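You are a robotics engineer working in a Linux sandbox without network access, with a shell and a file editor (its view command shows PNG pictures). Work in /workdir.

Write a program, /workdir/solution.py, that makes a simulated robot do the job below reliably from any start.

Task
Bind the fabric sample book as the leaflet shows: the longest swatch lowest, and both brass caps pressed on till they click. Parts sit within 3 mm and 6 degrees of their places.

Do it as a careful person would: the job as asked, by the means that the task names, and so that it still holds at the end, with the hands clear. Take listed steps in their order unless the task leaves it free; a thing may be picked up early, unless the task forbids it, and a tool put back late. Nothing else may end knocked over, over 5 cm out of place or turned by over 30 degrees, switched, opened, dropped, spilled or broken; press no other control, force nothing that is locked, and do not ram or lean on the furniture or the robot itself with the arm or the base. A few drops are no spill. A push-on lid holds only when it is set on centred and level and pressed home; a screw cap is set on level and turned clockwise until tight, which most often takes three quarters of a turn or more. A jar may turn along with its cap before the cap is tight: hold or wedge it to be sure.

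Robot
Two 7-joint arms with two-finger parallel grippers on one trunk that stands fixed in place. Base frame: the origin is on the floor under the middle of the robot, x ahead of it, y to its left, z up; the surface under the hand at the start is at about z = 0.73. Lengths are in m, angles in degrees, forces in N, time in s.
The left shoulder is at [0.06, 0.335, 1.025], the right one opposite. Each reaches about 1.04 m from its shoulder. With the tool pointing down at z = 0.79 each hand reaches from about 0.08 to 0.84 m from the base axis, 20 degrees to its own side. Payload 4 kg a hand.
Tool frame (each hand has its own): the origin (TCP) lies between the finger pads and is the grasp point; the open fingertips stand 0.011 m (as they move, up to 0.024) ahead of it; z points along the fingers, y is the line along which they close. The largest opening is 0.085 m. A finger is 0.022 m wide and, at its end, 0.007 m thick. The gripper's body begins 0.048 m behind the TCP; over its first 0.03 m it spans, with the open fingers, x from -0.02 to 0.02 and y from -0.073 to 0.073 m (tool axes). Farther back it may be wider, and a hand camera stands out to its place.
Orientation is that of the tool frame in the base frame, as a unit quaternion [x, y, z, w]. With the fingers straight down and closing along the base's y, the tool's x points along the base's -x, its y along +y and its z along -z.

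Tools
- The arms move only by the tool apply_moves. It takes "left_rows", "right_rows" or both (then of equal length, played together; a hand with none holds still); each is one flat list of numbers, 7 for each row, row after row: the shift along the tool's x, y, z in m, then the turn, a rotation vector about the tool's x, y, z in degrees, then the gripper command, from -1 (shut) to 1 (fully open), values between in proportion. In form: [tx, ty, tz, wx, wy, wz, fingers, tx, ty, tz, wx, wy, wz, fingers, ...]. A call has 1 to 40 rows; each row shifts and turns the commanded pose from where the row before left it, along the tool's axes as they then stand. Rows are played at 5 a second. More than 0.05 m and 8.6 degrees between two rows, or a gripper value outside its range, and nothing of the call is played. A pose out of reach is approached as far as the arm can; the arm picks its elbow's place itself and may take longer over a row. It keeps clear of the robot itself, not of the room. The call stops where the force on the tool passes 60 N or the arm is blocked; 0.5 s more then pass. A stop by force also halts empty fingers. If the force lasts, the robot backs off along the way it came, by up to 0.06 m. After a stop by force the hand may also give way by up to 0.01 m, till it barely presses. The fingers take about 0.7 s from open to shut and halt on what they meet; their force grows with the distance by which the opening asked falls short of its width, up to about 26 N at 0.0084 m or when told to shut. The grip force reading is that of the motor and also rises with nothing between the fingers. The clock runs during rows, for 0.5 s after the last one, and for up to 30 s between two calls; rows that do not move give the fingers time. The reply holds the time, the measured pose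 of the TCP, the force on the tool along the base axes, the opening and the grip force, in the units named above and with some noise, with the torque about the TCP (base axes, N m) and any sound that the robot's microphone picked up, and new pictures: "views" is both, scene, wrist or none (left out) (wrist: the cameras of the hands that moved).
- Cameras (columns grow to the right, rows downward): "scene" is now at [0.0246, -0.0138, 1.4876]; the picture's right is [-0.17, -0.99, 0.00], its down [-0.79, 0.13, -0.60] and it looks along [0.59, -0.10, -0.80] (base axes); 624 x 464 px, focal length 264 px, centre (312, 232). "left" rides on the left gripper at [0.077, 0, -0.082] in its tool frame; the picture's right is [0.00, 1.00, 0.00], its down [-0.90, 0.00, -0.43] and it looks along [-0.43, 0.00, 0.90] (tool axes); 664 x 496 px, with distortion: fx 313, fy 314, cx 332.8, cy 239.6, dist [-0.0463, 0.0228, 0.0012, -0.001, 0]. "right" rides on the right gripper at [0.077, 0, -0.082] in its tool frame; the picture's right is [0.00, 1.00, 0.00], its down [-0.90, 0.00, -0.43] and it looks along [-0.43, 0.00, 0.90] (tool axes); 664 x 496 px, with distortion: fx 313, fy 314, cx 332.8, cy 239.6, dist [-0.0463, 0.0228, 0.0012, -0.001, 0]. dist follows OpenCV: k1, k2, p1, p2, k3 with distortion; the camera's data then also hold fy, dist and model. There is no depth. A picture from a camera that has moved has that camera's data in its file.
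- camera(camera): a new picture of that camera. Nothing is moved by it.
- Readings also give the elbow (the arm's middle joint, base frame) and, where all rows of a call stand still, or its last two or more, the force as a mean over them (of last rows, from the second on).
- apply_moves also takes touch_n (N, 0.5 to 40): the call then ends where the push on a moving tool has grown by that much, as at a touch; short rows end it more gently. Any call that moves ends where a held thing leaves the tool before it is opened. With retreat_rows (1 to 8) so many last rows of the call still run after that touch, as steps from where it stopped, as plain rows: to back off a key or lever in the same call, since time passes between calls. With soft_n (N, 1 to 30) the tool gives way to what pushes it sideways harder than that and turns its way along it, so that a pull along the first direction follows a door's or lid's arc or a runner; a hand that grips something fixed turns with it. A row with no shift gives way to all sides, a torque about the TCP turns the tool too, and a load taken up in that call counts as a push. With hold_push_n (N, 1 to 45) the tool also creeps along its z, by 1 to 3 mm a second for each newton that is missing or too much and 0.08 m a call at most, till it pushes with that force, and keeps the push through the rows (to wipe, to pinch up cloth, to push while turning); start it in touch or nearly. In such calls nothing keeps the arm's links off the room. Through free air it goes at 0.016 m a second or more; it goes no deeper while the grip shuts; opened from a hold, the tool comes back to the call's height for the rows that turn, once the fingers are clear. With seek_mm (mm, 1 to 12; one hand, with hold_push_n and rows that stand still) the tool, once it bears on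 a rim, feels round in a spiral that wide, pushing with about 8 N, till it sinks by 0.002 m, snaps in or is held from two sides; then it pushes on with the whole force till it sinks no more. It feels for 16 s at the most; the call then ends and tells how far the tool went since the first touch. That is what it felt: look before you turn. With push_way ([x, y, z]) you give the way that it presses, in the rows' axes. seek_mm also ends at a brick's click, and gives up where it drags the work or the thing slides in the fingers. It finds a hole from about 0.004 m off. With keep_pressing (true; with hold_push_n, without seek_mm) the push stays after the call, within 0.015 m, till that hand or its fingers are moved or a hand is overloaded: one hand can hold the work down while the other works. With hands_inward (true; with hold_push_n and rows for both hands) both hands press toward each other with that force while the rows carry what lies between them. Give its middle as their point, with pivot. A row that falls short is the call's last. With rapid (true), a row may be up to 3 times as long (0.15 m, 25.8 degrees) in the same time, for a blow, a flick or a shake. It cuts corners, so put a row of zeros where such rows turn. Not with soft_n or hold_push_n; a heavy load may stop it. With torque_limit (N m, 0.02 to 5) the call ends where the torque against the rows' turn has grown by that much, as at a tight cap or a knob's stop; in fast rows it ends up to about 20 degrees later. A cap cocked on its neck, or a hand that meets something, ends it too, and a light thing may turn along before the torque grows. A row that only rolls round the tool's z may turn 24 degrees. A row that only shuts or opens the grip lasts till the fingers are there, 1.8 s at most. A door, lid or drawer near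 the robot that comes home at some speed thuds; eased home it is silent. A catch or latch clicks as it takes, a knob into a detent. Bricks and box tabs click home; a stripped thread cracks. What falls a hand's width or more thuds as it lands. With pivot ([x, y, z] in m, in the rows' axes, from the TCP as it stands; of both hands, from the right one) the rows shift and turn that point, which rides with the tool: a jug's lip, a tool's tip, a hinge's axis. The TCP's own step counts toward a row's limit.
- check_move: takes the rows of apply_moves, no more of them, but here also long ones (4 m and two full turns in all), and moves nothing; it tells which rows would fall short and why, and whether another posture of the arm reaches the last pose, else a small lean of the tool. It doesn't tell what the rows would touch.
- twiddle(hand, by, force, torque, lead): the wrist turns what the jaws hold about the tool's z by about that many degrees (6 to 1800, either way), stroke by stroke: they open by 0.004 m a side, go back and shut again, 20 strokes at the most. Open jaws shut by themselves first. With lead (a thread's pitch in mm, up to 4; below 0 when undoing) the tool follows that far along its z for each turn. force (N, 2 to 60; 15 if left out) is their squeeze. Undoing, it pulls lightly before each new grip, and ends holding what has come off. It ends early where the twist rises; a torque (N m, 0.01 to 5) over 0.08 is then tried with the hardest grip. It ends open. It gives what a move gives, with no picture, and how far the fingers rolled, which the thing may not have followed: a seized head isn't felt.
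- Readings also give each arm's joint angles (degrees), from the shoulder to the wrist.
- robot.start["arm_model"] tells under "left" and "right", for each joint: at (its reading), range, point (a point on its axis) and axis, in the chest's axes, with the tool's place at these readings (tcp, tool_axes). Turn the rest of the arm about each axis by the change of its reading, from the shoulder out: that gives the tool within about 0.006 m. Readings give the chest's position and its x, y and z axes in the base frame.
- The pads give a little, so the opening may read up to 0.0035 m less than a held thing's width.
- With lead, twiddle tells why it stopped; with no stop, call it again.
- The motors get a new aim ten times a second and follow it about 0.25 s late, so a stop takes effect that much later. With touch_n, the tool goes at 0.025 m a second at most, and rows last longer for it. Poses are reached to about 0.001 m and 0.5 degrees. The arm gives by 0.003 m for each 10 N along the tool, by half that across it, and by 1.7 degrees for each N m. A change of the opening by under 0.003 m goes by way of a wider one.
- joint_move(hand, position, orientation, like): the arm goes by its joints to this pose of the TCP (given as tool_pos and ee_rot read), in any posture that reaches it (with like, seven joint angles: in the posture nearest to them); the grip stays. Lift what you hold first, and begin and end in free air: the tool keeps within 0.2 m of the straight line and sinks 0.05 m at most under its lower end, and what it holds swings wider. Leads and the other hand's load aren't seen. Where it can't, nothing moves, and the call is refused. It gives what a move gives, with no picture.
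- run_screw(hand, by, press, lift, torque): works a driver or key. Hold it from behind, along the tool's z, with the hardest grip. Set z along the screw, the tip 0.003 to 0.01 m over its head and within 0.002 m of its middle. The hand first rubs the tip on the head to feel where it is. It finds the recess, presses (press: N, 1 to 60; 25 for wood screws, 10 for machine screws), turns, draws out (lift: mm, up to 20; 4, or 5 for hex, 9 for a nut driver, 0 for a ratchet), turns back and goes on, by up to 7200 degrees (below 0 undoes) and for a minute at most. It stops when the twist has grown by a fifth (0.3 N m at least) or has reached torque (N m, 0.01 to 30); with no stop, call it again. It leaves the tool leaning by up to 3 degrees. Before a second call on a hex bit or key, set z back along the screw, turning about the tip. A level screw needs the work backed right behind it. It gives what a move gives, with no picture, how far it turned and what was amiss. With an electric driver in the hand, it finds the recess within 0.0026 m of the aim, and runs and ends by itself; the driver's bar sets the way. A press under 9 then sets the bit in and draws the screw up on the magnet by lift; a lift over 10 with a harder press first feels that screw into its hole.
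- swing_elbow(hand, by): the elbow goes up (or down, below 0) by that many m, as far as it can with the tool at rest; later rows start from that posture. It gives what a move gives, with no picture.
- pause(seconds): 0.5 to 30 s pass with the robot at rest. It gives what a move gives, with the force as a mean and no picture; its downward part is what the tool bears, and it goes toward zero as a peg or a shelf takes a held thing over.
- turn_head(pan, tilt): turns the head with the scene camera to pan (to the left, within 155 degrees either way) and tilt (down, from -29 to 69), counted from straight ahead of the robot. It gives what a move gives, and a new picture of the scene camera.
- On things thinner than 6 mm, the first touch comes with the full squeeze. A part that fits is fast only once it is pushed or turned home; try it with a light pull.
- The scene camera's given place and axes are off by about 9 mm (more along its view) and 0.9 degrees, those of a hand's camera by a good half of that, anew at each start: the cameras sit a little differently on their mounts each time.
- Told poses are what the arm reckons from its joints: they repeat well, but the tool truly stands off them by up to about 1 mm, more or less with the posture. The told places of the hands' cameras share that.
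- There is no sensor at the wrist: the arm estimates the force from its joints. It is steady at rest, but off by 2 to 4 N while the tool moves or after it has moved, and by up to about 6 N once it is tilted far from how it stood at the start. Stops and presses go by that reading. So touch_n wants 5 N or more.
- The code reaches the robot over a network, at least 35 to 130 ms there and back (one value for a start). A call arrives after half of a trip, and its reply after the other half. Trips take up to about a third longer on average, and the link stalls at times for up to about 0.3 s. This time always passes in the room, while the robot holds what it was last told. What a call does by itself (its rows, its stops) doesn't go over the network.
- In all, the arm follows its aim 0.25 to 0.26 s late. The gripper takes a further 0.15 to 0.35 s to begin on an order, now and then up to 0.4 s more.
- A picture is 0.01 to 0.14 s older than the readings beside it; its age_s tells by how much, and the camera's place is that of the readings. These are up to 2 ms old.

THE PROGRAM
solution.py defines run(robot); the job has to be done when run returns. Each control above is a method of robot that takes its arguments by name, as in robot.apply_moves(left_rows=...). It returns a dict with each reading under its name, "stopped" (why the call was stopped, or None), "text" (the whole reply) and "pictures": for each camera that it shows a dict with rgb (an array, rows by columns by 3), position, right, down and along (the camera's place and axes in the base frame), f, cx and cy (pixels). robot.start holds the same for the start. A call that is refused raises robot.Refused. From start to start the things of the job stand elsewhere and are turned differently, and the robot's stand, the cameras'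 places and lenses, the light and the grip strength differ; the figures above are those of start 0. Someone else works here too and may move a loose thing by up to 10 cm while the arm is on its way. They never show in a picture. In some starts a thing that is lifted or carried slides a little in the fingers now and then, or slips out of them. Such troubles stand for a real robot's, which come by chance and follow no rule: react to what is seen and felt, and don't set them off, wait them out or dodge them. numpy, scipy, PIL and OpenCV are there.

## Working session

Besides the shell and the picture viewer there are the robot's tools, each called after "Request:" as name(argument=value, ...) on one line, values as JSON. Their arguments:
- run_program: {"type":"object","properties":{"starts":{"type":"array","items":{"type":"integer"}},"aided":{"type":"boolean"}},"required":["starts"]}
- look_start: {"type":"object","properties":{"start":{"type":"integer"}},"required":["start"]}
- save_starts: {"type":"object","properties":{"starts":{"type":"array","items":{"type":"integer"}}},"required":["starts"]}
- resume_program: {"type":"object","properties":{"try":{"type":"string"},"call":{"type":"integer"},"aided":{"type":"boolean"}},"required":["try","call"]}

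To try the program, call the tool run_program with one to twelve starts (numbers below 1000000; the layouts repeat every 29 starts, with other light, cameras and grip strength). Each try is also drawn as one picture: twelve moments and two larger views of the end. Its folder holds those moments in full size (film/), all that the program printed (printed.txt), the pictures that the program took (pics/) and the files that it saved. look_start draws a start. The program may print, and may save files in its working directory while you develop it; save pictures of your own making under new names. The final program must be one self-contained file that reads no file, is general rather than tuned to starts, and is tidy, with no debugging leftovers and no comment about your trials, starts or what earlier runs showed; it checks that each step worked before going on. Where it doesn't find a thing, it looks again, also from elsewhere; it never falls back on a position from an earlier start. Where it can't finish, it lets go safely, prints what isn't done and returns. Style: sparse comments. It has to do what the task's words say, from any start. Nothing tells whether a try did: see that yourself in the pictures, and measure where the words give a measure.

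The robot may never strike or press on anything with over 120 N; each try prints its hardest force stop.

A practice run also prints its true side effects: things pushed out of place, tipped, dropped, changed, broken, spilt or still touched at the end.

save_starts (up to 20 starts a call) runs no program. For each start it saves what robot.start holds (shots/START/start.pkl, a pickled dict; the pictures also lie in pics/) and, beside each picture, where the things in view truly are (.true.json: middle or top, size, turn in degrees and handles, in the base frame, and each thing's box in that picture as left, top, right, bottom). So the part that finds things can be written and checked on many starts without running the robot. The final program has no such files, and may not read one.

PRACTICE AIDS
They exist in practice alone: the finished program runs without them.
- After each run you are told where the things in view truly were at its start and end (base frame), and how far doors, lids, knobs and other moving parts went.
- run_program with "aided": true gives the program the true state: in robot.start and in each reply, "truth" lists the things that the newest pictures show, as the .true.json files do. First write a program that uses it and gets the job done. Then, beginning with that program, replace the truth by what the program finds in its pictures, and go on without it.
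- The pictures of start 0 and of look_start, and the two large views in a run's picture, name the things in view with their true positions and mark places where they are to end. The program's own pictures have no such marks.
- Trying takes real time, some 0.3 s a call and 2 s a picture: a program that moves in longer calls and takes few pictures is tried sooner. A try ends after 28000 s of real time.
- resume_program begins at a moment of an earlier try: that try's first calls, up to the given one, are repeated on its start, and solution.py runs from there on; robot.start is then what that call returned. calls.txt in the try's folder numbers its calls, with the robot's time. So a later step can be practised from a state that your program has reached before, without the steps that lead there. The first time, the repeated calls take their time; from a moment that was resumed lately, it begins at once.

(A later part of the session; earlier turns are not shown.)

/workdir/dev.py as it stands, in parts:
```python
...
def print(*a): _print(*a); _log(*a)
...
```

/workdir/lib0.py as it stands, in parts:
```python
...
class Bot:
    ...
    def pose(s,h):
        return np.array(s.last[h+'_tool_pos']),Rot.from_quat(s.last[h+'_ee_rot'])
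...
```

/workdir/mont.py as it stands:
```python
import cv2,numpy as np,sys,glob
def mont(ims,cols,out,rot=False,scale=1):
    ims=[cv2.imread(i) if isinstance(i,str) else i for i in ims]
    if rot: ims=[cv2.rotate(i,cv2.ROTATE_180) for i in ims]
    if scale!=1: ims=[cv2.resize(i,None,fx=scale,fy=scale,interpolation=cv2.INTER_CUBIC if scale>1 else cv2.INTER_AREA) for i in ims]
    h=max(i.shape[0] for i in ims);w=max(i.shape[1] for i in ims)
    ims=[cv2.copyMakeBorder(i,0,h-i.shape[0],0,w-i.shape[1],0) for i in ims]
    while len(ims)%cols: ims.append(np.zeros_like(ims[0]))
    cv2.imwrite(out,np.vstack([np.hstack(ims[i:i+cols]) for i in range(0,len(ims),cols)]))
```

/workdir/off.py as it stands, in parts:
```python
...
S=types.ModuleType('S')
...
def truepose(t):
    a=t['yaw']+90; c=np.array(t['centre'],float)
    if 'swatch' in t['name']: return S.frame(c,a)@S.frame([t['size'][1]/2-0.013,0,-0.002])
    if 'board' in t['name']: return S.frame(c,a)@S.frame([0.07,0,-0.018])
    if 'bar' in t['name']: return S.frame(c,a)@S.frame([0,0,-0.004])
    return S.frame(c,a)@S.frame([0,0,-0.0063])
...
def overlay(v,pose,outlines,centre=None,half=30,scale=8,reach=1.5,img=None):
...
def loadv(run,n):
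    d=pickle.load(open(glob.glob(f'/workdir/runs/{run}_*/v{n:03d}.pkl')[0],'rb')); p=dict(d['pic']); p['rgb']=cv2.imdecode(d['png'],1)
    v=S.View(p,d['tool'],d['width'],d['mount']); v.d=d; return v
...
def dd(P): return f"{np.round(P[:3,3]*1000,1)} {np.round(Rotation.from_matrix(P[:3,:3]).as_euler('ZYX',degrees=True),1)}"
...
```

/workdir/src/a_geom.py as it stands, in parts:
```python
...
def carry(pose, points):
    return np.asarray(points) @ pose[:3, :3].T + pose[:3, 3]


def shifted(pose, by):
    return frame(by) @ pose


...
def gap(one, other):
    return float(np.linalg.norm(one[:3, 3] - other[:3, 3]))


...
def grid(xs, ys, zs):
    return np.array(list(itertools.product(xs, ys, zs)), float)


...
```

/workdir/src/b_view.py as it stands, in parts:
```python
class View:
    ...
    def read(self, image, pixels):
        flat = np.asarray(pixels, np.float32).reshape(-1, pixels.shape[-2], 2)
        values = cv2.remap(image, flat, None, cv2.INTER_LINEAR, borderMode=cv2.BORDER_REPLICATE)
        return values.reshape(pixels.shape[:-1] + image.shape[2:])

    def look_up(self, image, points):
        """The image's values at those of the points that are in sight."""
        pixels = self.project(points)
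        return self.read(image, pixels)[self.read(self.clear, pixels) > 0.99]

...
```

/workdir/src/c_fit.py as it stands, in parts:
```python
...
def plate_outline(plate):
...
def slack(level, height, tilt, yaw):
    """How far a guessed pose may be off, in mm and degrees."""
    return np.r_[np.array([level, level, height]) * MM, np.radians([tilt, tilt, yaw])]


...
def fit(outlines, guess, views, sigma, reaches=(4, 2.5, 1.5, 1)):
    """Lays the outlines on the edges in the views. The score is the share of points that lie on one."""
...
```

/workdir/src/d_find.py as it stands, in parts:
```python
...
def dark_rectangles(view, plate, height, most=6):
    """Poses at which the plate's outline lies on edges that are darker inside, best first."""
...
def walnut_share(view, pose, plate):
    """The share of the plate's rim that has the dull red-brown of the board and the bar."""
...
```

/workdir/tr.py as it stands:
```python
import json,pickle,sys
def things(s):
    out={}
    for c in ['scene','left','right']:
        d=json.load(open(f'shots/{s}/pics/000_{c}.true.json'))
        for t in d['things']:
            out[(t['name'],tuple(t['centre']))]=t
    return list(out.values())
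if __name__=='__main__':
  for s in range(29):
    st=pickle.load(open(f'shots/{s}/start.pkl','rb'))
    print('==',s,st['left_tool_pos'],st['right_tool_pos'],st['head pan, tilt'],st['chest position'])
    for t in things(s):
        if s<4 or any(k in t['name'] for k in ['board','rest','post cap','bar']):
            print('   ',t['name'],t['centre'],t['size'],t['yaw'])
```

```bash
cd /workdir && cat src/h_job.py
```

```text
class Binder:
    def __init__(self, robot):
        self.hands = [Hand(robot, "left"), Hand(robot, "right")]
        self.hand = self.hands[0]
        self.board = None
        self.lying, self.homes = {}, {}
        self.stack, self.capped = [], set()
        self.grasp, self.tried = None, []

    def bind(self):
        self.survey()
        for part in LAYERS:
            self.insist(f"put the {part.name} on the posts", self.lay, part)
            self.stack.append(part)
        for index in range(len(HOLES)):
            self.insist("press a cap on till it clicks", self.cap, index)
        self.finish()

    def insist(self, what, step, subject):
        self.tried = []
        for attempt in range(8):
            try:
                return step(subject, attempt)
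            except Trouble as trouble:
                print(f"Trying again to {what}: {trouble}.")
                self.make_safe()
        raise Trouble(f"could not {what}")

    def use(self, hand):
        for other in self.hands:
            if other is not hand:
                other.park()
        self.hand = hand
        return hand

    def finish(self):
        self.make_safe()
        if self.board is not None:
            self.hand.travel(self.hand.viewpoint(self.board[:3, 3], 0.38, 0, 40), within=0.01)

    # Finding things

    def survey(self):
        for hand in self.hands:
            hand.park()
        for hand in self.hands:
            self.use(hand)
            views, solved = [], None
            for x, y, distance, heading, lean in SURVEY:
                pose = hand.viewpoint(np.array([x, y * hand.outward, hand.table]), distance, heading * hand.outward, lean)
                if hand.strain(pose) < 1:
                    hand.travel(pose, 0.0)
                    views.append(hand.look())
                solved = calibrate(views, hand.table, 5 * MM) if len(views) >= 5 else None
                if solved:
                    break
            if not solved:
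                raise Trouble("the swatches were not found")
            self.adopt(hand, views, *solved)
            if self.board is None:
                self.search(BOARD)
            self.adopt(hand, views, *(calibrate(views, self.touch_board(hand), 0.2 * MM) or solved))
        self.homes = {part: poses[0] for part, poses in self.lying.items() if poses}

    def adopt(self, hand, views, mount, table):
        hand.mount, hand.table = mount, table
        for view in views:
            view.set_mount(mount)
            self.take_in(view, [BOARD, BAR, CAP] + SWATCHES)

    def touch_board(self, hand):
        """The table's height as this arm feels it on the empty board."""
        spot = carry(self.board, [-0.09, 0, 0])
        pose = self.pressing_pose(hand, spot, 0)
        hand.travel(pose, 0.0)
        hand.move(shifted(pose, UP * 12 * MM))
        hand.feel(shifted(pose, -UP * 6 * MM))
        felt = hand.lowest(hand.pose) + BOARD.low
        hand.rise()
        return felt if abs(felt - hand.table) < 5 * MM else hand.table

    def take_in(self, view, parts):
        """Notes where the view shows these parts, and gives those that it shows."""
        table, seen = self.hand.table, []
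        if BOARD in parts:
            for found in sorted(see_boards(view, table, self.capped), key=lambda item: item.score)[-1:]:
                self.board = found.pose
                seen.append(BOARD)
        sights = [(BAR, found) for found in see_bars(view, table)] if BAR in parts else []
        sights += [(CAP, found) for found in see_caps(view, table)] if CAP in parts else []
        sights += see_swatches(view, table) if set(parts) & set(SWATCHES) else []
        for part, found in sorted(sights, key=lambda sight: sight[1].score):
            if part not in self.stack and not self.is_of_book(view, part, found.pose):
                self.remember(part, levelled(view, found.pose, table))
                seen.append(part)
        return seen

    def is_of_book(self, view, part, pose):
        """Whether a sight is really one of the posts, of a cap on them, or of the board's end."""
        if self.board is None or part in SWATCHES:
            return False
        if part is BAR:
            return pose[2, 3] < self.board[2, 3] and abs(carry(inverse(self.board), pose[:3, 3])[1]) < 0.02 \
                and BOARD.back < carry(inverse(self.board), pose[:3, 3])[0] < BOARD.front
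        posts = carry(self.board, np.vstack([HOLES + UP * z for z in np.linspace(0, POST_HEIGHT, 7)]))
        return min(np.linalg.norm(view.raised(pose[:3, 3] + UP * CAP.half, post[2]) - post) for post in posts) < 7 * MM

    def remember(self, part, pose):
        others = [other for other in self.lying.get(part, []) if gap(other, pose) > 12 * MM] if part is CAP else []
        self.lying[part] = [pose] + others

    def forget(self, part, pose):
        self.lying[part] = [other for other in self.lying.get(part, []) if gap(other, pose) > 12 * MM]

    def search(self, part):
        """Looks for the part, first around the working hand, then over the whole bench."""
        here = carry(self.hand.pose, [0, 0, 0]) * [1, 1, 0]
        spots = [(here * [0, 1, 0] + [np.clip(here[0], 0.45, 0.70), 0, 0], 0.27)]
        spots += [(spot, 0.28) for spot in sorted(grid((0.47, 0.66), (-0.24, 0, 0.24), [0]), key=lambda s: np.linalg.norm(s - here))]
        for heading, lean in ((0, 25), (50, 20), (-50, 20)):
            for spot, distance in spots:
                poses = [(hand, hand.viewpoint(spot + UP * hand.table, distance, heading, lean)) for hand in self.hands]
                hand, pose = min(poses, key=lambda item: item[0].strain(item[1]) + 0.5 * (item[0] is not self.hand)
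                                 + 10 * (not item[0].mount.any()))
                if hand.strain(pose) < 1:
                    self.use(hand).travel(pose, 0.085)
                    if part in self.take_in(hand.look(), [part, BOARD]):
                        return
        raise Trouble(f"the {part.name} was not found")

    def find_posts(self, view, capped=None):
        found = fit_posts(view, self.board, self.capped if capped is None else capped)
        if found:
            tips = view.raised(carry(found.pose, UP * POST_HEIGHT), self.hand.table - BOARD.low + POST_HEIGHT)
            self.board = frame(tips - UP * POST_HEIGHT, yaw_of(found.pose))
        return found is not None

    def view_of_book(self):
        poses = [(hand, hand.viewpoint(carry(self.board, [-0.012, 0, 0.03]), 0.16, heading, lean))
                 for hand in self.hands for heading in (yaw_of(self.board), 0) for lean in (22, 32, 42)]
        hand, pose = min(poses, key=lambda item: 3 * item[0].strain(item[1]) + (item[0] is not self.hand))
        self.use(hand).travel(pose, 0.07)
        return hand.look()

    def look_at_book(self):
        """A view of the posts from above, wherever the board now is."""
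        for _ in range(3):
            view = self.view_of_book()
            if self.find_posts(view):
                return view
            if not self.take_in(view, [BOARD]):
                self.search(BOARD)
        raise Trouble("the posts were not found")

    # Picking up and putting down

    def seat(self, index=None):
        """Where the next layer, or the cap of this post, belongs."""
        return self.board @ frame(UP * sum(part.high for part in self.stack) + (0 if index is None else HOLES[index]))

    def obstacles(self, pose):
        points = [rim_points(part, other) for part, poses in self.lying.items() for other in poses if gap(other, pose) > 1e-6]
        points.append(rim_points(BOARD, self.board))
        for level, part in enumerate(self.stack):
            points.append(rim_points(part, self.board @ frame(UP * level * SWATCHES[0].high)))
        for hole, z in itertools.product(HOLES, (0.02, 0.035, 0.052)):
            points.append(carry(self.board, hole + circle(0.005, 6) + UP * z))
        return np.vstack(points)

    def plan(self, part, pose, seats):
        home = self.homes.get(part)
        disturbed = home is None or gap(home, pose) > 6 * MM or tilt_of(pose) > 0
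        return choose_grasp(self.hands, part, pose, seats, self.obstacles(pose), disturbed, self.tried)

    def approach(self, part, seats):
        """Goes over the part until a fresh picture shows it where the grasp expects it."""
        for _ in range(6):
            if not self.lying.get(part):
                self.search(part)
            pose = self.lying[part][0]
            grasp = self.plan(part, pose, seats)
            hand = self.use(grasp.hand)
            hand.travel(grasp.tool, grasp.opening)
            view = hand.look()
            self.forget(part, pose)
            guesses = [shifted(pose, view.raised(pose[:3, 3], pose[2, 3] + rise) - pose[:3, 3])
                       for rise in ([0] if part is CAP else [0, 0.006, -0.006, 0.012, -0.012])]
            found = refit(view, part, guesses, slack(3, 0.5, 1, 1) if part is CAP else slack(3, 4, 4, 3))
            if not found or found.score < 0.7:
                self.take_in(view, [part])
                continue
            seen = levelled(view, found.pose, hand.table)
            self.remember(part, seen)
            if gap(seen, pose) < 4 * MM and angle_between(seen, pose) < 4:
                change = seen @ inverse(pose)
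                return grasp._replace(lying=change @ grasp.lying, tool=change @ grasp.tool)
        raise Trouble(f"the {part.name} could not be made out from close by")

    def fetch(self, part, seats):
        grasp = self.grasp = self.approach(part, seats)
        hand = grasp.hand
        hand.move(shifted(grasp.tool, UP * 22 * MM), 1 * MM, 0.02)
        self.tried.append(grasp.tool)
        if hand.feel(grasp.tool) > 4 * MM:
            raise Trouble(f"the fingers met something beside the {part.name}")
        hand.set_fingers(2 * part.half - 4 * MM if part in SWATCHES else 0.0)
        if not hand.grips(part) or hand.width > 2 * part.half + 2.5 * MM:
            hand.set_fingers(grasp.opening)
            raise Trouble(f"the fingers did not get the {part.name}")
        hand.load, hand.held = part, inverse(hand.pose) @ grasp.lying
        self.forget(part, grasp.lying)
        self.tried.pop()

    def see_load(self, view):
        """Measures how the part now sits in the fingers; it may have slid along them or tipped."""
        hand, part = self.hand, self.hand.load
        pivot = frame([0, 0, finger_reach(hand.width) - 8 * MM])
        slides = sorted(grid((0, -0.006, 0.006, -0.012, 0.012), (0, -12, 12, -25, 25), (0, -0.006, 0.006)),
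                        key=lambda slide: np.linalg.norm(slide * [1, 0.0005, 1]))
        guesses = [view.tool @ pivot @ frame([x, 0, z], turn=Rotation.from_euler("y", pitch, degrees=True))
                   @ inverse(pivot) @ hand.held for x, pitch, z in slides]
        found = refit(view, part, guesses, slack(3, 1, 2, 1) if part is CAP else slack(3, 3, 2 if part is BAR else 5, 2))
        if not found:
            raise Trouble(f"the {part.name} was not seen in the fingers")
        before, hand.held = hand.held, inverse(view.tool) @ found.pose
        view.paint(view.clear, carry(found.pose, corners_of(part)))
        return gap(before, hand.held), angle_between(before, hand.held)

    def carrying(self, pose):
        """The tool's pose that brings its load to this pose; a slight tilt is left as it is."""
        hand = self.hand
        tool = pose @ inverse(hand.held)
        heading, lean, roll = hand.angles(tool)
        turn = frame(turn=attitude(heading, lean, np.sign(roll) * max(abs(roll) - 3, 0)))
        return shifted(turn, pose[:3, 3] - carry(turn, hand.held[:3, 3]))

    def set_down(self, pose):
        """Lowers the load onto the level of this pose, opens and rises."""
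        hand, part = self.hand, self.hand.load
        tool = self.carrying(pose)
        tool = shifted(tool, UP * (pose[2, 3] + 1 * MM - hand.lowest(tool)))
        if hand.feel(tool, 9) > 5 * MM:
            hand.wriggle()
            hand.feel(tool, 9)
        hand.let_go(2 * part.half + (6 if part is CAP else 12) * MM)
        hand.rise()

    def make_safe(self):
        """Puts back what the hand holds, and lifts the hand clear."""
        hand = self.hand
        try:
            if hand.load:
                part, place = hand.load, self.grasp.lying
                if tilt_of(place) > 0:
                    place = self.homes.get(part, frame(place[:3, 3], yaw_of(place)))
                hand.travel(self.carrying(place))
                self.set_down(place)
                self.remember(part, place)
            hand.rise()
        except Trouble as trouble:
            print(f"While making room: {trouble}.")

    # Binding

    def line_up(self, seat_of):
        """Stops short of the posts, where one picture shows both them and the load, then goes over them."""
        hand = self.hand
        for _ in range(4):
            expected = seat_of()
            hand.travel(self.carrying(expected @ frame([-0.03, 0, 0])))
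            view = hand.look()
            _, tipped = self.see_load(view)
            if not self.find_posts(view):
                if not self.take_in(view, [BOARD]):
                    self.make_safe()
                    self.search(BOARD)
                    raise Trouble("the board had moved")
            elif tipped < 8 and gap(expected, seat_of()) < 6 * MM:
                over = frame([*seat_of()[:2, 3], self.board[2, 3] + POST_HEIGHT + 5 * MM], yaw_of(seat_of()))
                hand.move(self.carrying(over), 0.6 * MM, 0.02)
                return over
        raise Trouble(f"the {hand.load.name} could not be lined up with the posts")

    def enter(self, seat_of, depth):
        """Lowers the load until the posts are in it."""
        hand = self.hand
        for _ in range(4):
            over = self.line_up(seat_of)
            hand.feel(self.carrying(shifted(over, -UP * (5 * MM + depth))), 9)
            before = hand.held
            slid, tipped = self.see_load(hand.look())
            if slid < 2 * MM and tipped < 4:
                hand.held = before
            off = (hand.pose @ hand.held - over)[:3, 3]
            if np.linalg.norm(off[:2]) < 2.2 * MM or off[2] < -8 * MM:
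                return
            print(f"The {hand.load.name} missed the post; lining it up again.")
        raise Trouble(f"the {hand.load.name} did not go onto the post")

    def misfit(self, view, part):
        """How far the part stands above its seat on the posts; None if it is not on them."""
        seat = self.seat()
        found = refit(view, part, [shifted(seat, UP * rise) for rise in (0, 0.006, 0.012, 0.02)], slack(2, 4, 4, 2))
        if not found:
            return None
        off = inverse(seat) @ found.pose
        return off[2, 3] if np.linalg.norm(off[:2, 3]) < 2.5 * MM and abs(yaw_of(off)) < 4 else None

    def is_seated(self, part):
        for _ in range(2):
            view = self.look_at_book()
            rise = self.misfit(view, part)
            if rise is None:
                self.take_in(view, [part])
                return False
            if rise < 2.5 * MM:
                return True
            self.push(carry(self.seat(), [-0.02 if part is not BAR else 0, 0, part.high]), rise, 8)
        return False

    def lay(self, part, attempt):
        if attempt and not self.lying.get(part) and self.is_seated(part):
            return
        self.fetch(part, [self.seat()])
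        self.enter(self.seat, 7 * MM)
        self.set_down(self.seat())
        if not self.is_seated(part):
            raise Trouble("it does not lie on the stack")

    def pressing_pose(self, hand, point, heading):
        """The shut fingers, as upright as the arm's reach allows, with their lowest edge on the point."""
        poses = []
        for lean in range(0, 46, 5):
            turn = frame(turn=attitude(heading, lean))
            poses.append(shifted(turn, point - carry(turn, [-0.011 * min(lean / 5, 0.9), 0, finger_reach(0)])))
        return min(poses, key=lambda pose: hand.strain(pose) + hand.angles(pose)[1] / 100)

    def push(self, point, rise, force):
        hand = self.hand
        pose = self.pressing_pose(hand, point, wrap(yaw_of(self.board), 180))
        hand.travel(pose, 0.0)
        hand.move(shifted(pose, UP * (rise + 5 * MM)), 0.7 * MM, 0.02)
        hand.feel(pose)
        hand.press(force)
        hand.rise()

    def has_cap(self, index):
        """Looks whether a cap sits on this post."""
        self.capped = self.capped - {index}
        for _ in range(2):
            view = self.view_of_book()
            for capped in (self.capped | {index}, self.capped):
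                if self.find_posts(view, capped):
                    self.capped = capped
                    self.take_in(view, [CAP])
                    return index in capped
            if not self.take_in(view, [BOARD]):
                self.search(BOARD)
        raise Trouble("the posts were not found")

    def cap(self, index, attempt):
        def seat_of():
            return frame(self.seat(index)[:3, 3], wrap(yaw_of(self.board), 180))

        if not (attempt and self.has_cap(index)):
            self.fetch(CAP, [seat_of()])
            hand = self.hand
            for each in self.hands:
                each.clicked = False
            self.enter(seat_of, 5 * MM)
            hand.press(15)
            hand.let_go(2 * CAP.half + 6 * MM)
            hand.rise()
        for force in (20, 28, 36):
            if not self.has_cap(index):
                raise Trouble("the cap is not on its post")
            if any(hand.clicked for hand in self.hands):
                return
            self.push(carry(seat_of(), UP * CAP.high), 3 * MM, force)
        raise Trouble("no click was heard")


# Where an arm looks first: the spot's x and outward y, the camera's distance, the heading and the lean.
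SURVEY = [(0.52, 0.19, 0.26, -80, 15), (0.67, 0.02, 0.26, -35, 30), (0.58, 0.12, 0.33, 0, 25), (0.52, 0.02, 0.26, 35, 12),
          (0.65, 0.18, 0.26, 80, 28), (0.60, 0.10, 0.22, 0, 10), (0.60, 0.10, 0.30, -50, 35), (0.60, 0.20, 0.30, 50, 20)]


def run(robot):
    binder = Binder(robot)
    try:
        binder.bind()
        print("The book is bound.")
    except Trouble as trouble:
        print(f"Not finished: {trouble}.")
        binder.finish()
```

```bash
cd /workdir && cat > log.sh <<'E'
#!/bin/bash
d=$(ls -d /workdir/runs/$1 /workdir/runs/$1_* 2>/dev/null | head -1)
sed -e 's/stopped in row [0-9]* ([a-z]* hand): //; s/the force on the tool changed by as much as was asked[^[]*/TOUCH /; s/; the commanded pose[^[]*/ /' $d/log.txt | cut -c1-${2:-170}
E
python - <<'E'
s=open('/workdir/off.py').read()
s=s.replace("glob.glob(f'/workdir/runs/{run}_*/v{n:03d}.pkl')[0]","(glob.glob(f'/workdir/runs/{run}/v{n:03d}.pkl')+glob.glob(f'/workdir/runs/{run}_*/v{n:03d}.pkl'))[0]")
open('/workdir/off.py','w').write(s)
E
cat show.py; ./log.sh 012_start2 | tail -70 | head -50
```

```text
from off import *
run=sys.argv[1]; ns=[int(a) for a in sys.argv[2].split(',')]; crop=len(sys.argv)>3
ims=[]
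for n in ns:
    v=loadv(run,n); im=cv2.rotate(bgr(v),cv2.ROTATE_180)
    if crop: im=np.ascontiguousarray(im[110:400,150:510])
    cv2.putText(im,f"{n} {v.d['who']}",(4,16),0,0.6,(0,255,0),2); ims.append(im)
mont(ims,min(len(ims),4 if crop else 3),'v/a.png',scale=1 if crop or len(ims)<3 else 0.75)
 v186 [462] right approach t=625.0
 v187 [464] right search t=627.0
 v188 [466] right search t=629.4
 v189 [468] right search t=632.5
 v190 [470] right approach t=635.6
 v191 [472] right search t=637.5
 v192 [474] right search t=639.7
 v193 [476] right search t=642.6
 v194 [478] right approach t=645.5
Trying again to put the clamp bar on the posts: the clamp bar could not be made out from close by.
 v195 [480] right view_of_book t=647.6
    find_posts True () [741.7 -59.3 740.9] [0.7 0.  0. ]
    misfit None
 v196 [482] right search t=649.9
 v197 [484] right search t=652.2
 v198 [486] right search t=655.3
 v199 [488] right search t=658.8
 v200 [490] right approach t=661.9
 v201 [492] right search t=663.6
 v202 [494] right search t=665.8
 v203 [496] right search t=668.6
 v204 [498] right approach t=671.9
 v205 [500] right search t=673.7
 v206 [502] right search t=676.0
 v207 [504] right search t=678.9
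 v208 [506] right approach t=682.1
 v209 [508] right search t=683.9
 v210 [510] right search t=686.2
 v211 [512] right search t=689.3
 v212 [514] right approach t=692.7
 v213 [516] right search t=694.4
 v214 [518] right search t=696.6
 v215 [520] right search t=699.5
 v216 [522] right approach t=702.8
 v217 [524] right search t=704.6
 v218 [526] right search t=706.8
 v219 [528] right search t=709.6
 v220 [530] right approach t=713.2
Trying again to put the clamp bar on the posts: the clamp bar could not be made out from close by.
 v221 [532] right view_of_book t=715.1
    find_posts True () [741.8 -59.4 740.9] [0.8 0.  0. ]
    misfit None
 v222 [534] right search t=716.9
 v223 [536] right search t=720.0
 v224 [538] right search t=723.1
 v225 [540] right search t=726.6
 v226 [542] right approach t=729.6
 v227 [544] right search t=731.3
 v228 [546] right search t=733.4
 v229 [548] right search t=736.2
```

```bash
cd /workdir && ./log.sh 012_start2 | grep -n -m3 -B12 -A14 "Trying again" | head -80; python show.py 012_start2 186,187,188,189,190,191
```

```text
128- v53 [196] right search t=285.5
129- v54 [198] right search t=288.1
130- v55 [200] right search t=291.0
131- v56 [202] right approach t=294.2
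132- v57 [204] right search t=296.0
133- v58 [206] right search t=298.1
134- v59 [208] right search t=301.1
135- v60 [210] right approach t=304.2
136- v61 [212] right search t=306.0
137- v62 [214] right search t=308.1
138- v63 [216] right search t=311.0
139- v64 [218] right approach t=314.1
140:Trying again to put the clamp bar on the posts: the clamp bar could not be made out from close by.
141- v65 [220] right view_of_book t=316.1
142-    find_posts True () [741.5 -59.6 740.9] [1.4 0.  0. ]
143-    misfit None
144- v66 [222] right search t=317.6
145- v67 [224] right search t=319.8
146- v68 [226] right search t=323.1
147- v69 [228] right search t=326.7
148- v70 [230] right approach t=329.8
149- v71 [232] right search t=331.5
150- v72 [234] right search t=333.6
151- v73 [236] right search t=336.5
152- v74 [238] right approach t=339.7
153- v75 [240] right search t=341.5
154- v76 [242] right search t=343.7
--
157- v79 [248] right search t=351.5
158- v80 [250] right search t=353.7
159- v81 [252] right search t=356.6
160- v82 [254] right approach t=359.4
161- v83 [256] right search t=361.1
162- v84 [258] right search t=363.2
163- v85 [260] right search t=366.2
164- v86 [262] right approach t=369.4
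165- v87 [264] right search t=371.2
166- v88 [266] right search t=373.4
167- v89 [268] right search t=376.2
168- v90 [270] right approach t=379.4
169:Trying again to put the clamp bar on the posts: the clamp bar could not be made out from close by.
170- v91 [272] right view_of_book t=381.3
171-    find_posts True () [741.9 -59.6 740.9] [1.3 0.  0. ]
172-    misfit None
173- v92 [274] right search t=382.9
174- v93 [276] right search t=385.1
175- v94 [278] right search t=388.3
176- v95 [280] right search t=391.6
177- v96 [282] right approach t=394.5
178- v97 [284] right search t=396.3
179- v98 [286] right search t=398.5
180- v99 [288] right search t=401.3
181- v100 [290] right approach t=404.3
182- v101 [292] right search t=406.1
183- v102 [294] right search t=408.1
--
186- v105 [300] right search t=415.6
187- v106 [302] right search t=417.8
188- v107 [304] right search t=420.7
189- v108 [306] right approach t=423.9
190- v109 [308] right search t=425.7
191- v110 [310] right search t=427.9
192- v111 [312] right search t=430.7
193- v112 [314] right approach t=433.8
194- v113 [316] right search t=435.7
195- v114 [318] right search t=437.9
196- v115 [320] right search t=440.7
197- v116 [322] right approach t=443.7
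198:Trying again to put the clamp bar on the posts: the clamp bar could not be made out from close by.
199- v117 [324] right view_of_book t=445.6
200-    find_posts True () [742.2 -59.4 740.9] [-1.  0.  0.]
201-    misfit None
202- v118 [326] right search t=447.2
203- v119 [328] right search t=449.4
204- v120 [330] right search t=452.8
205- v121 [332] right search t=456.2
206- v122 [334] right approach t=459.4
207- v123 [336] right search t=461.1
208- v124 [338] right search t=463.5
209- v125 [340] right search t=466.3
```

View /workdir/v/a.png

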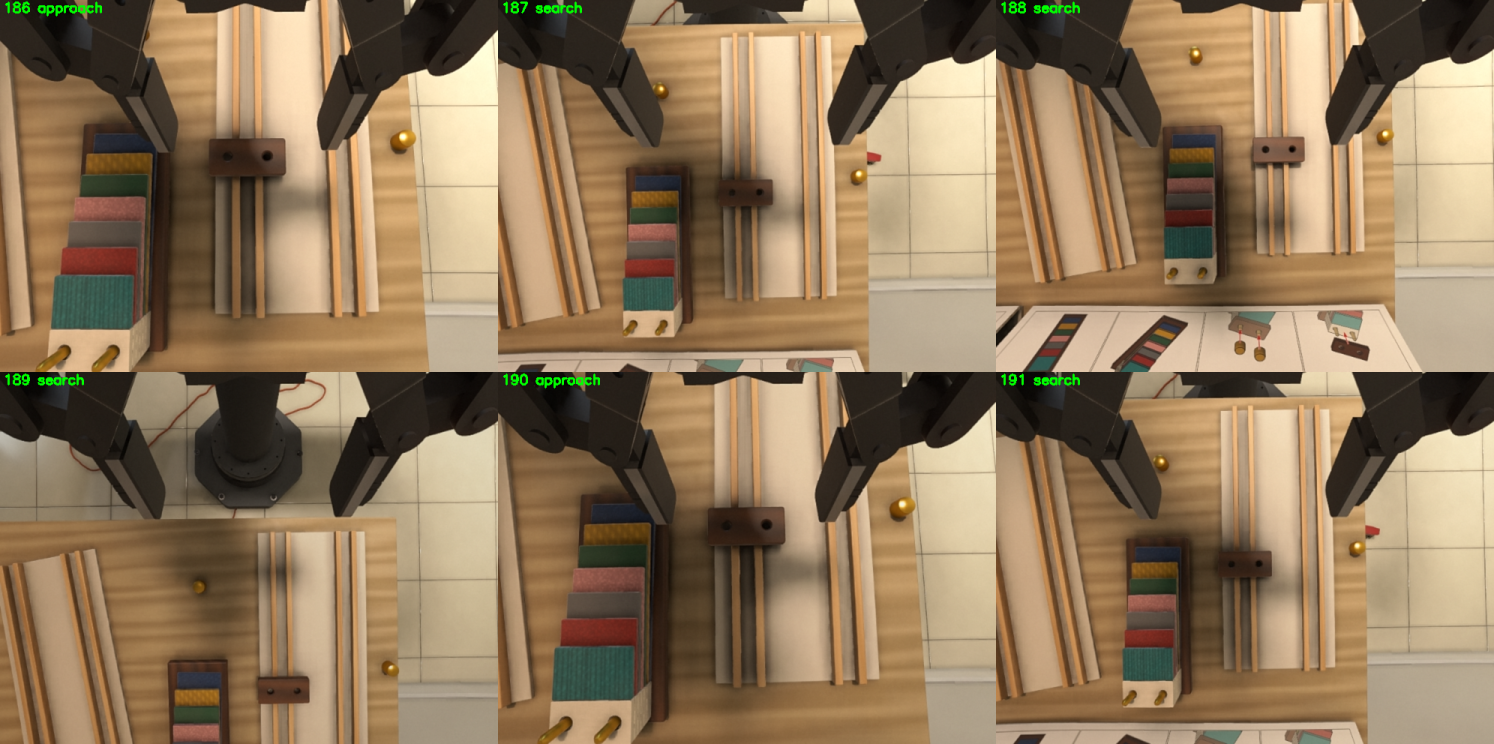

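```bash
cd /workdir && cat > t7.py <<'E'
from off import *
run=sys.argv[1]; ims=[]
for n in map(int,sys.argv[2].split(',')):
    v=loadv(run,n); tb=v.d['table']
    t=[t for t in v.d['truth'] if 'bar' in t['name']]
    if not t: print(n,'no truth'); continue
    P=truepose(t[0]); P[:3,3]-= [0,0,0.730-tb]
    print(n,'truth',dd(P),'walnut',S.walnut_share(v,P,S.BAR))
    for g in S.dark_rectangles(v,S.BAR,tb+0.016):
        g=S.shifted(g,S.UP*0.004)
        f=S.fit([S.plate_outline(S.BAR)],g,[v],S.slack(3,6,2,4))
        if S.gap(g,P)<0.02:
            print('   ',dd(g),'->',dd(f.pose),round(f.score,2),f.count,S.walnut_share(v,f.pose,S.BAR))
            ims.append(overlay(v,f.pose,[S.plate_outline(S.BAR)],half=60,scale=4))
    rim=S.grid(np.linspace(-.01,.01,3),(-.025,.025),[.008]); c=v.look_up(v.colour,S.carry(P,rim)); print(np.round(np.c_[c[:,0]-c[:,1],c[:,1]-c[:,2]],2).tolist())
mont(ims,3,'v/a.png')
E
python t7.py 012_start2 186,187,188,189,190,191
```

```text
186 truth [614.   38.  740.9] [0. 0. 0.] walnut 0.2222222222222222
    [622.1  36.5 740.9] [175.   0.   0.] -> [623.2  37.  741.8] [174.4  -0.1   0.1] 0.17 80 0.0
[[0.3499999940395355, 0.28999999165534973], [0.3100000023841858, 0.23000000417232513], [0.33000001311302185, 0.23999999463558197], [0.27000001072883606, 0.20999999344348907], [0.3799999952316284, 0.3499999940395355], [0.2800000011920929, 0.23000000417232513]]
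187 truth [614.   38.  740.9] [0. 0. 0.] walnut 0.2222222222222222
    [621.3  35.6 740.9] [0. 0. 0.] -> [618.2  37.6 741.1] [ 0.  -0.1 -0. ] 0.39 80 0.16666666666666666
[[0.3700000047683716, 0.3400000035762787], [0.2800000011920929, 0.23000000417232513], [0.33000001311302185, 0.2800000011920929], [0.28999999165534973, 0.23999999463558197], [0.38999998569488525, 0.3400000035762787], [0.3199999928474426, 0.25999999046325684]]
188 truth [614.   38.  740.9] [0. 0. 0.] walnut 0.3888888888888889
    [622.6  34.9 740.9] [0. 0. 0.] -> [620.7  35.1 736.6] [0.6 0.2 0.3] 0.39 80 0.05555555555555555
[[0.28999999165534973, 0.2199999988079071], [0.3400000035762787, 0.2800000011920929], [0.25, 0.18000000715255737], [0.33000001311302185, 0.25], [0.30000001192092896, 0.2199999988079071], [0.33000001311302185, 0.25999999046325684]]
189 truth [614.   38.  740.9] [0. 0. 0.] walnut 0.9444444444444444
    [613.7  36.3 740.9] [0. 0. 0.] -> [614.8  37.5 741. ] [ 0.3  0.9 -0.3] 0.81 80 0.8333333333333334
[[0.4300000071525574, 0.3400000035762787], [0.4099999964237213, 0.33000001311302185], [0.38999998569488525, 0.30000001192092896], [0.38999998569488525, 0.3100000023841858], [0.4399999976158142, 0.3700000047683716], [0.3799999952316284, 0.30000001192092896]]
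190 truth [614.   38.  740.9] [0. 0. 0.] walnut 0.2222222222222222
    [622.   36.  740.9] [0. 0. 0.] -> [621.5  37.9 741.2] [ 0.5  0.3 -0.1] 0.3 80 0.05555555555555555
[[0.3499999940395355, 0.3100000023841858], [0.3199999928474426, 0.25], [0.3199999928474426, 0.27000001072883606], [0.2800000011920929, 0.2199999988079071], [0.4000000059604645, 0.3400000035762787], [0.28999999165534973, 0.25]]
191 truth [614.   38.  740.9] [0. 0. 0.] walnut 0.1111111111111111
    [617.   35.6 740.9] [0. 0. 0.] -> [614.6  37.2 744.1] [ 0.7 -0.  -0.1] 0.69 80 0.05555555555555555
[[0.3499999940395355, 0.3499999940395355], [0.28999999165534973, 0.23000000417232513], [0.3400000035762787, 0.2800000011920929], [0.28999999165534973, 0.23000000417232513], [0.38999998569488525, 0.36000001430511475], [0.3199999928474426, 0.25]]
```

View /workdir/v/a.png

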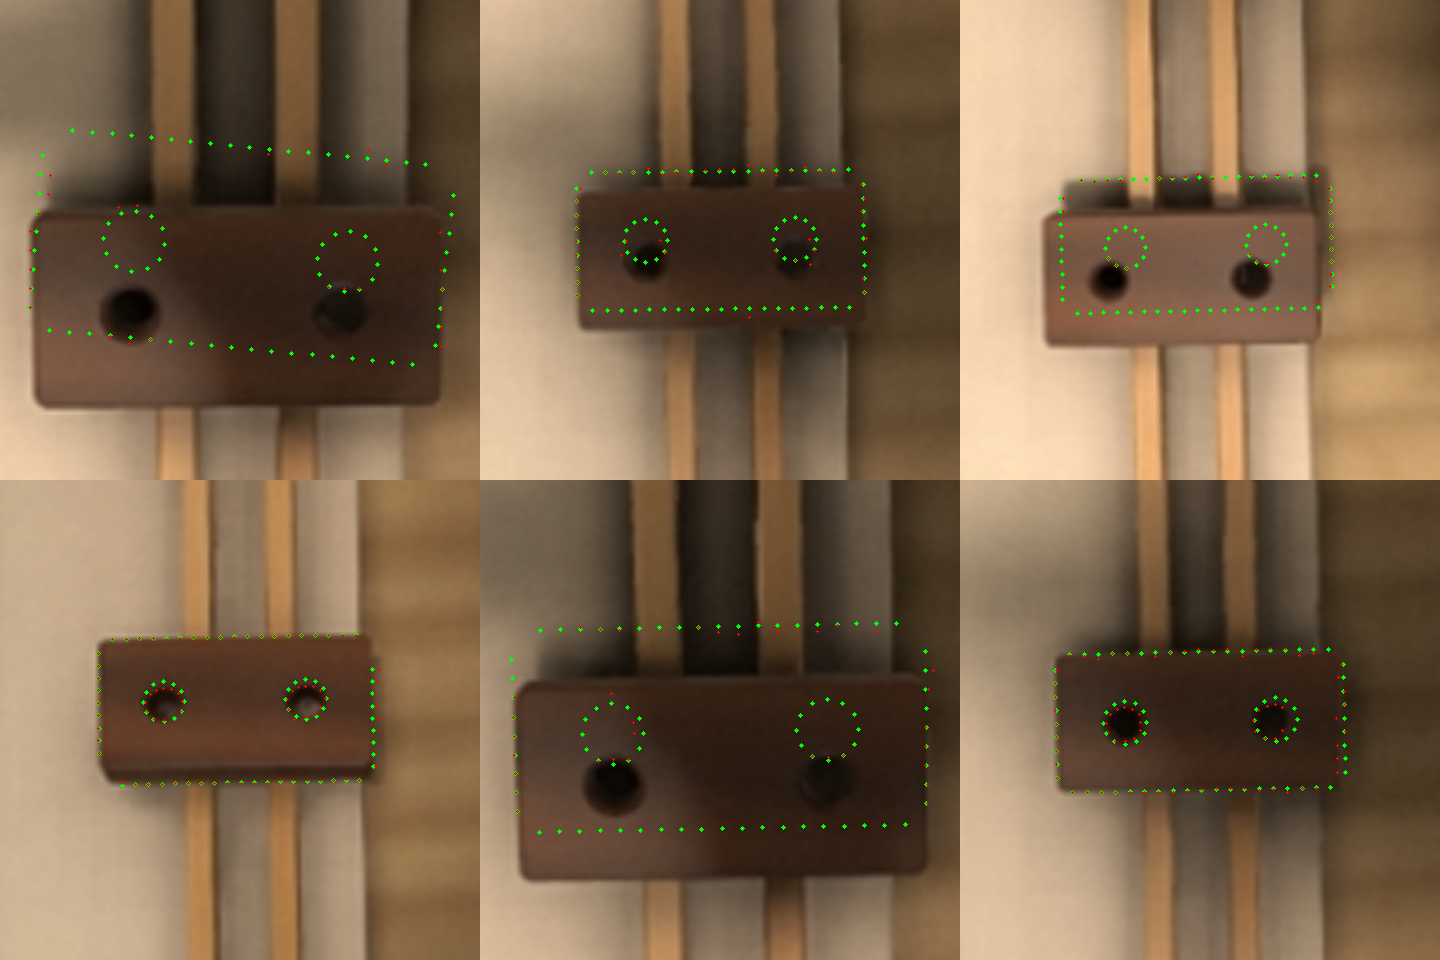

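```bash
cd /workdir && cat t3.py; cat tr.py; cat > t8.py <<'E'
from off import *
def ry(c): c=np.atleast_2d(c); return np.c_[c[:,0]-c[:,1],c[:,1]-c[:,2]]
for run in ['011_start0','012_start1','012_start2','012_start3','012_start4','012_start10','012_start11']:
    for side,rng in (('L',range(1,6)),('R',range(6,11))):
        W=[]
        for n in rng:
            v=loadv(run,n)
            for t in v.d['truth']:
                if 'swatch' in t['name']:
                    P=truepose(t); c=v.look_up(v.colour,S.carry(P,S.grid([-6,0,6],(-4,0,4),[4.5])*1e-3))
                    if len(c)>5: W.append(np.median(c,0))
        W=np.array(W); print(run,side,'card',np.round(np.median(ry(W),0),2),'+-',np.round(ry(W).std(0),2),'lvl',np.round(np.median(np.exp(W),0)))
    fs=sorted(glob.glob(f'runs/{run}/v*.pkl'))[:70]
    B=[];D=[];T=[]
    for n in range(1,len(fs)+1):
        v=loadv(run,n)
        for t in v.d['truth']:
            if 'bar' in t['name'] and v.d['load'] is None:
                c=v.look_up(v.colour,S.carry(truepose(t),S.grid(np.linspace(-9,9,4),(-23,-5,5,23),[8])*1e-3))
                if len(c)>10: B.append(np.median(c,0)); T.append(np.median(v.colour[v.clear>0],0))
    B=ry(np.array(B)); T=ry(np.array(T))
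    print('   bar r',np.round(np.percentile(B[:,0],[0,20,50,80,100]),2),'r-y',np.round(np.percentile(B[:,0]-B[:,1],[0,20,50,80,100]),2),'median pic',np.round(np.median(T,0),2))
E
python t8.py
```

```text
from off import *
import time
from collections import Counter
C=Counter(); t0=time.time(); sc={}; FA=[]; MI=[]
K=sys.argv[1].split(',')
for s in range(29):
    T=things(s)
    for h in ('left','right'):
        v=startview(s,h); F=[]
        if 'sw' in K: F+=[(p.name.split()[0],f) for p,f in S.see_swatches(v,0.73)]
        if 'bar' in K: F+=[('bar',f) for f in S.see_bars(v,0.73)]
        if 'board' in K: F+=[('board',f) for f in S.see_boards(v,0.73)]
        if 'post cap' in K: F+=[('post cap',f) for f in S.see_caps(v,0.73)]
        used=set()
        for t in T:
            k=t['name'].split()[0] if 'swatch' in t['name'] else ([x for x in('bar','board','post cap') if x in t['name']] or [None])[0]
            if k is None or not(k in K or ('swatch' in t['name'] and 'sw' in K)): continue
            P=truepose(t); per={'bar':180,'post cap':1}.get(k,360)
            m=[i for i,(n,f) in enumerate(F) if n==k and np.linalg.norm((f.pose-P)[:2,3])<0.025 and abs(S.wrap(S.yaw_of(f.pose)-S.yaw_of(P),per))<15]
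            box={'board':S.grid((-.158,.018),(-.035,.035),[0,0.05]),'bar':S.grid((-.014,.014),(-.03,.03),[0]),'post cap':S.grid((-.014,.014),(-.014,.014),[0])}.get(k,S.grid((-0.04,0.013),(-.03,.03),[0]))
            vis=len(v.look_up(v.brass,S.carry(P,box)))==len(box)
            C[k,'vis']+=vis
            if m: used|=set(m); C[k,'ok']+=1; sc.setdefault(k,[]).append(F[m[0]][1].score)
            elif vis: MI.append((s,h,k,v.project(P[:3,3]).astype(int)))
        for i,(n,f) in enumerate(F):
            if i not in used: FA.append((s,h,n,v.project(f.pose[:3,3]).astype(int),round(f.score,2)))
print(dict(C),time.time()-t0)
for k,a in sc.items(): print(k,np.round(np.percentile(a,[0,10,50]),2),end=' ')
print('\nmiss',len(MI),'false',len(FA))
ims=[]
for tag,L in (('M',MI),('F',FA)):
  for e in L[:20]:
    im=cv2.copyMakeBorder(bgr(startview(e[0],e[1])),60,60,60,60,0); u,w=np.clip(e[3],0,[663,495])+60
    c=cv2.resize(im[w-50:w+50,u-50:u+50],None,fx=2,fy=2); cv2.putText(c,f'{tag} {e[0]}{e[1][0]} {e[2]} {e[4] if tag=="F" else ""}',(2,14),0,0.5,(0,255,0),1); ims.append(c)
if ims: mont(ims,8,'v/a.png')
import json,pickle,sys
def things(s):
    out={}
    for c in ['scene','left','right']:
        d=json.load(open(f'shots/{s}/pics/000_{c}.true.json'))
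        for t in d['things']:
            out[(t['name'],tuple(t['centre']))]=t
    return list(out.values())
if __name__=='__main__':
  for s in range(29):
    st=pickle.load(open(f'shots/{s}/start.pkl','rb'))
    print('==',s,st['left_tool_pos'],st['right_tool_pos'],st['head pan, tilt'],st['chest position'])
    for t in things(s):
        if s<4 or any(k in t['name'] for k in ['board','rest','post cap','bar']):
            print('   ',t['name'],t['centre'],t['size'],t['yaw'])
011_start0 L card [0.12 0.08] +- [0.01 0.01] lvl [220. 196. 182.]
011_start0 R card [0.12 0.1 ] +- [0. 0.] lvl [224. 199. 179.]
   bar r [0.32 0.33 0.35 0.37 0.39] r-y [0.11 0.14 0.15 0.17 0.19] median pic [0.21 0.21]
012_start1 L card [0.11 0.12] +- [0.   0.01] lvl [204. 183. 163.]
012_start1 R card [0.12 0.12] +- [0.02 0.02] lvl [193. 174. 154.]
   bar r [0.28 0.31 0.33 0.35 0.38] r-y [0.04 0.08 0.09 0.11 0.14] median pic [0.19 0.25]
012_start2 L card [0.15 0.23] +- [0.03 0.02] lvl [232. 192. 151.]
012_start2 R card [0.15 0.22] +- [0.03 0.03] lvl [224. 188. 148.]
   bar r [0.28 0.34 0.38 0.4  0.44] r-y [0.03 0.05 0.07 0.09 0.12] median pic [0.21 0.32]
012_start3 L card [0.1  0.11] +- [0.01 0.01] lvl [203. 184. 164.]
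012_start3 R card [0.1  0.11] +- [0.01 0.01] lvl [221. 204. 181.]
   bar r [0.3  0.31 0.33 0.35 0.36] r-y [0.06 0.1  0.12 0.13 0.14] median pic [0.19 0.23]
012_start4 L card [0.13 0.15] +- [0.01 0.01] lvl [217. 190. 163.]
012_start4 R card [0.11 0.14] +- [0.01 0.01] lvl [204. 179. 156.]
   bar r [0.34 0.35 0.38 0.39 0.41] r-y [0.05 0.1  0.12 0.14 0.16] median pic [0.22 0.26]
012_start10 L card [0.06 0.08] +- [0.   0.01] lvl [205. 193. 179.]
012_start10 R card [0.06 0.07] +- [0. 0.] lvl [215. 203. 189.]
   bar r [0.26 0.27 0.29 0.3  0.32] r-y [0.07 0.08 0.1  0.12 0.14] median pic [0.15 0.22]
012_start11 L card [0.15 0.23] +- [0.07 0.01] lvl [265. 228. 181.]
012_start11 R card [0.12 0.23] +- [0.06 0.01] lvl [264. 235. 186.]
   bar r [0.4  0.41 0.42 0.46 0.49] r-y [0.06 0.12 0.14 0.16 0.18] median pic [0.32 0.39]
```

```bash
cd /workdir && ./log.sh 012_start4 220 | grep -n -m1 -B14 -A30 "Trying again"; echo ======; ./log.sh 012_start10 220 | grep -n -m1 -B10 -A30 "Trying again"
```

```text
74- v28 [114] left line_up t=186.8
75-    see_load slid 1.1 tipped 1.0 at [682.    1.7 803.3] [-0.1 -0.6  0.2] truth [([0.65, 0.002, 0.806], 0.0, 1)]
76-    find_posts True () [711.5   0.4 741.2] [-0.7  0.   0. ]
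77-    feel short -0.3 off [-0.1 -0.1]
78- v29 [118] left enter t=190.0
79-    see_load slid 0.3 tipped 2.9 at [711.6   0.3 781.6] [-1.3 -2.3  1.7] truth [([0.68, 0.001, 0.785], -1.0, 1)]
80-    feel short 1.1 off [0.3 0. ]
81- v30 [123] left view_of_book t=195.1
82-    find_posts True () [711.5   0.4 741.2] [-0.9  0.   0. ]
83-    misfit 1.4
84- v31 [126] right approach t=201.3
85-    approach red swatch right [ 705.2 -151.3  740.1] [-1.  0.  0.] ang [-1. 20. -0.] open 0.066 back 0.015 truth [([0.68, -0.151, 0.744], 0.0, 0)]
86-    feel short -0.1 off [-0.2 -0.9]
87-  [131] right stop=the held thing left the tool [] at [0.6654, 0.0012, 0.8208] F=[-2.4, 0.6, 1.0] w=0.0462
88:Trying again to put the red swatch on the posts: the red swatch slipped out of the fingers.
89- v32 [133] right view_of_book t=210.9
90-    find_posts True () [713.3   1.3 740.1] [-0.5  0.   0. ]
91-    misfit None
92- v33 [135] right search t=212.3
93- v34 [137] right search t=214.1
94- v35 [139] right search t=216.7
95- v36 [142] left search t=222.8
96- v37 [145] right search t=228.1
97- v38 [147] right search t=232.3
98- v39 [150] left search t=241.5
99- v40 [152] left search t=244.8
100- v41 [154] left search t=246.6
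101- v42 [156] left search t=249.1
102- v43 [158] left search t=252.2
103- v44 [161] right search t=258.1
104-  [162] right stop= ['right hand out of reach, approached as far as the arm can: row 9 (row 9: joint 1 at its end (1 is at the shoulder); short by 0.035 m and 0.0 degrees)'] at [0.5302, 0.0445, 0.9027] F=[0.2, 0.1, 0.8] 
105-  [163] right stop= ['right hand out of reach, approached as far as the arm can: row 1 (row 1: joint 1 at its end (1 is at the shoulder); short by 0.038 m and 0.0 degrees)'] at [0.5286, 0.0458, 0.9025] F=[0.1, 0.3, 0.0] 
106-  [164] right stop= ['right hand out of reach, approached as far as the arm can: row 1 (row 1: joint 1 at its end (1 is at the shoulder); short by 0.038 m and 0.0 degrees)'] at [0.5299, 0.0459, 0.9032] F=[0.4, 0.3, 0.7] 
107-  [165] right stop= ['right hand out of reach, approached as far as the arm can: row 1 (row 1: joint 1 at its end (1 is at the shoulder); short by 0.038 m and 0.0 degrees)'] at [0.5299, 0.0469, 0.9042] F=[0.7, 0.3, 0.7] 
108-Trying again to put the red swatch on the posts: the right arm did not get where it should.
109-  [166] right stop= ['right hand out of reach, approached as far as the arm can: row 1 (row 1: joint 1 at its end (1 is at the shoulder); short by 0.008 m and 2.0 degrees)'] at [0.5439, 0.0421, 0.897] F=[0.0, 2.5, 0.2] w
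110-  [167] right stop= ['right hand out of reach, approached as far as the arm can: row 1 (row 1: joint 1 at its end (1 is at the shoulder); short by 0.015 m and 4.0 degrees)'] at [0.553, 0.0381, 0.8929] F=[-1.6, 0.8, 0.1] 
111-  [168] right stop= ['right hand out of reach, approached as far as the arm can: row 1 (row 1: joint 1 at its end (1 is at the shoulder); short by 0.011 m and 3.0 degrees)'] at [0.5633, 0.0339, 0.8885] F=[-0.3, -0.3, -0.
112-  [169] right stop= ['right hand out of reach, approached as far as the arm can: row 1 (row 1: joint 1 at its end (1 is at the shoulder); short by 0.016 m and 5.0 degrees)'] at [0.5719, 0.0295, 0.8846] F=[0.5, 1.3, -0.1]
113-Trying again to put the red swatch on the posts: the right arm did not get where it should.
114-  [170] right stop= ['right hand out of reach, approached as far as the arm can: row 1 (row 1: joint 1 at its end (1 is at the shoulder); short by 0.012 m and 4.0 degrees)'] at [0.5813, 0.0251, 0.8785] F=[-0.4, -0.6, 0.8
115-  [171] right stop= ['right hand out of reach, approached as far as the arm can: row 1 (row 1: joint 1 at its end (1 is at the shoulder); short by 0.018 m and 5.0 degrees)'] at [0.5843, 0.0242, 0.8772] F=[0.0, -0.3, 0.6]
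116-  [172] right stop= ['right hand out of reach, approached as far as the arm can: row 1 (row 1: joint 1 at its end (1 is at the shoulder); short by 0.022 m and 7.0 degrees)'] at [0.5876, 0.0223, 0.8762] F=[-0.1, 0.8, 0.7]
117-  [173] right stop= ['right hand out of reach, approached as far as the arm can: row 1 (row 1: joint 1 at its end (1 is at the shoulder); short by 0.021 m and 6.0 degrees)'] at [0.5912, 0.0205, 0.8745] F=[-0.8, 0.8, 0.8]
118-Trying again to put the red swatch on the posts: the right arm did not get where it should.
======
71-    feel short -0.3 off [-0.3  0.1]
72- v28 [112] left enter t=206.9
73-    see_load slid 0.3 tipped 0.9 at [551.6  98.7 782.6] [-178.    -0.3    2.2] truth [([0.593, 0.099, 0.785], 182.0, 2)]
74-    feel short 0.0 off [0.  0.1]
75- v29 [117] left view_of_book t=216.9
76-    find_posts True () [551.   97.5 741.8] [-179.3    0.     0. ]
77-    misfit 0.8
78- v30 [119] left approach t=218.9
79-    approach grey swatch left [527.5 261.7 741.8] [1.6 0.  0. ] ang [ 2. 20.  0.] open 0.066 back 0.015 truth [([0.495, 0.26, 0.744], 2.0, 0)]
80-    feel short -0.1 off [0.1 0.5]
81:Trying again to put the grey swatch on the posts: the grey swatch slipped out of the fingers.
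82- v31 [125] left view_of_book t=226.8
83-    find_posts True () [551.2  97.6 741.8] [-179.3    0.     0. ]
84-    misfit None
85- v32 [127] left approach t=228.7
86-    approach grey swatch left [532.2 262.9 741.8] [-1.  0.  0.] ang [-1. 20.  0.] open 0.066 back 0.015 truth [([0.499, 0.263, 0.744], -1.0, 0)]
87-    feel short -0.2 off [ 0.3 -0. ]
88- v33 [133] left line_up t=240.3
89-    see_load slid 1.7 tipped 4.0 at [579.4  99.2 803.7] [-178.4   -0.7    3.7] truth [([0.613, 0.099, 0.806], 182.0, 3)]
90-    find_posts True () [551.5  98.8 741.8] [-179.1    0.     0. ]
91-    feel short -0.5 off [0.3 0.4]
92- v34 [136] left enter t=242.6
93-    see_load slid 0.2 tipped 0.4 at [551.8  99.2 782.3] [-177.9   -0.5    3.2] truth [([0.585, 0.099, 0.785], 182.0, 2)]
94-    feel short 0.2 off [0.1 0.1]
95- v35 [141] left view_of_book t=252.0
96-    find_posts True () [551.1  98.2 741.8] [-179.2    0.     0. ]
97-    misfit 0.9
98- v36 [143] left approach t=254.2
99-    approach red swatch left [701.7 -63.7 741.8] [-2.1  0.   0. ] ang [-2. 20.  0.] open 0.066 back 0.015 truth [([0.678, -0.063, 0.744], -2.0, 0)]
100-    feel short 0.1 off [0.2 0.4]
101- v37 [149] left line_up t=265.2
102-    see_load slid 2.3 tipped 4.1 at [578.5  98.5 803.7] [-178.4   -3.7    1.5] truth [([0.603, 0.098, 0.806], 182.0, 2)]
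103-    find_posts True () [551.6  99.  741.8] [-179.1    0.     0. ]
104-    feel short 0.4 off [ 0.1 -0.4]
105- v38 [154] left enter t=269.5
106-    see_load slid 0.5 tipped 0.6 at [551.7  99.  783.2] [-178.5   -0.5    1.9] truth [([0.576, 0.098, 0.787], 181.0, 4)]
107-    feel short -0.4 off [-0.1  0.3]
108- v39 [159] left view_of_book t=279.3
109-    find_posts True () [551.1  97.8 741.8] [-178.9    0.     0. ]
110-    misfit 1.0
111- v40 [161] left approach t=280.8
```

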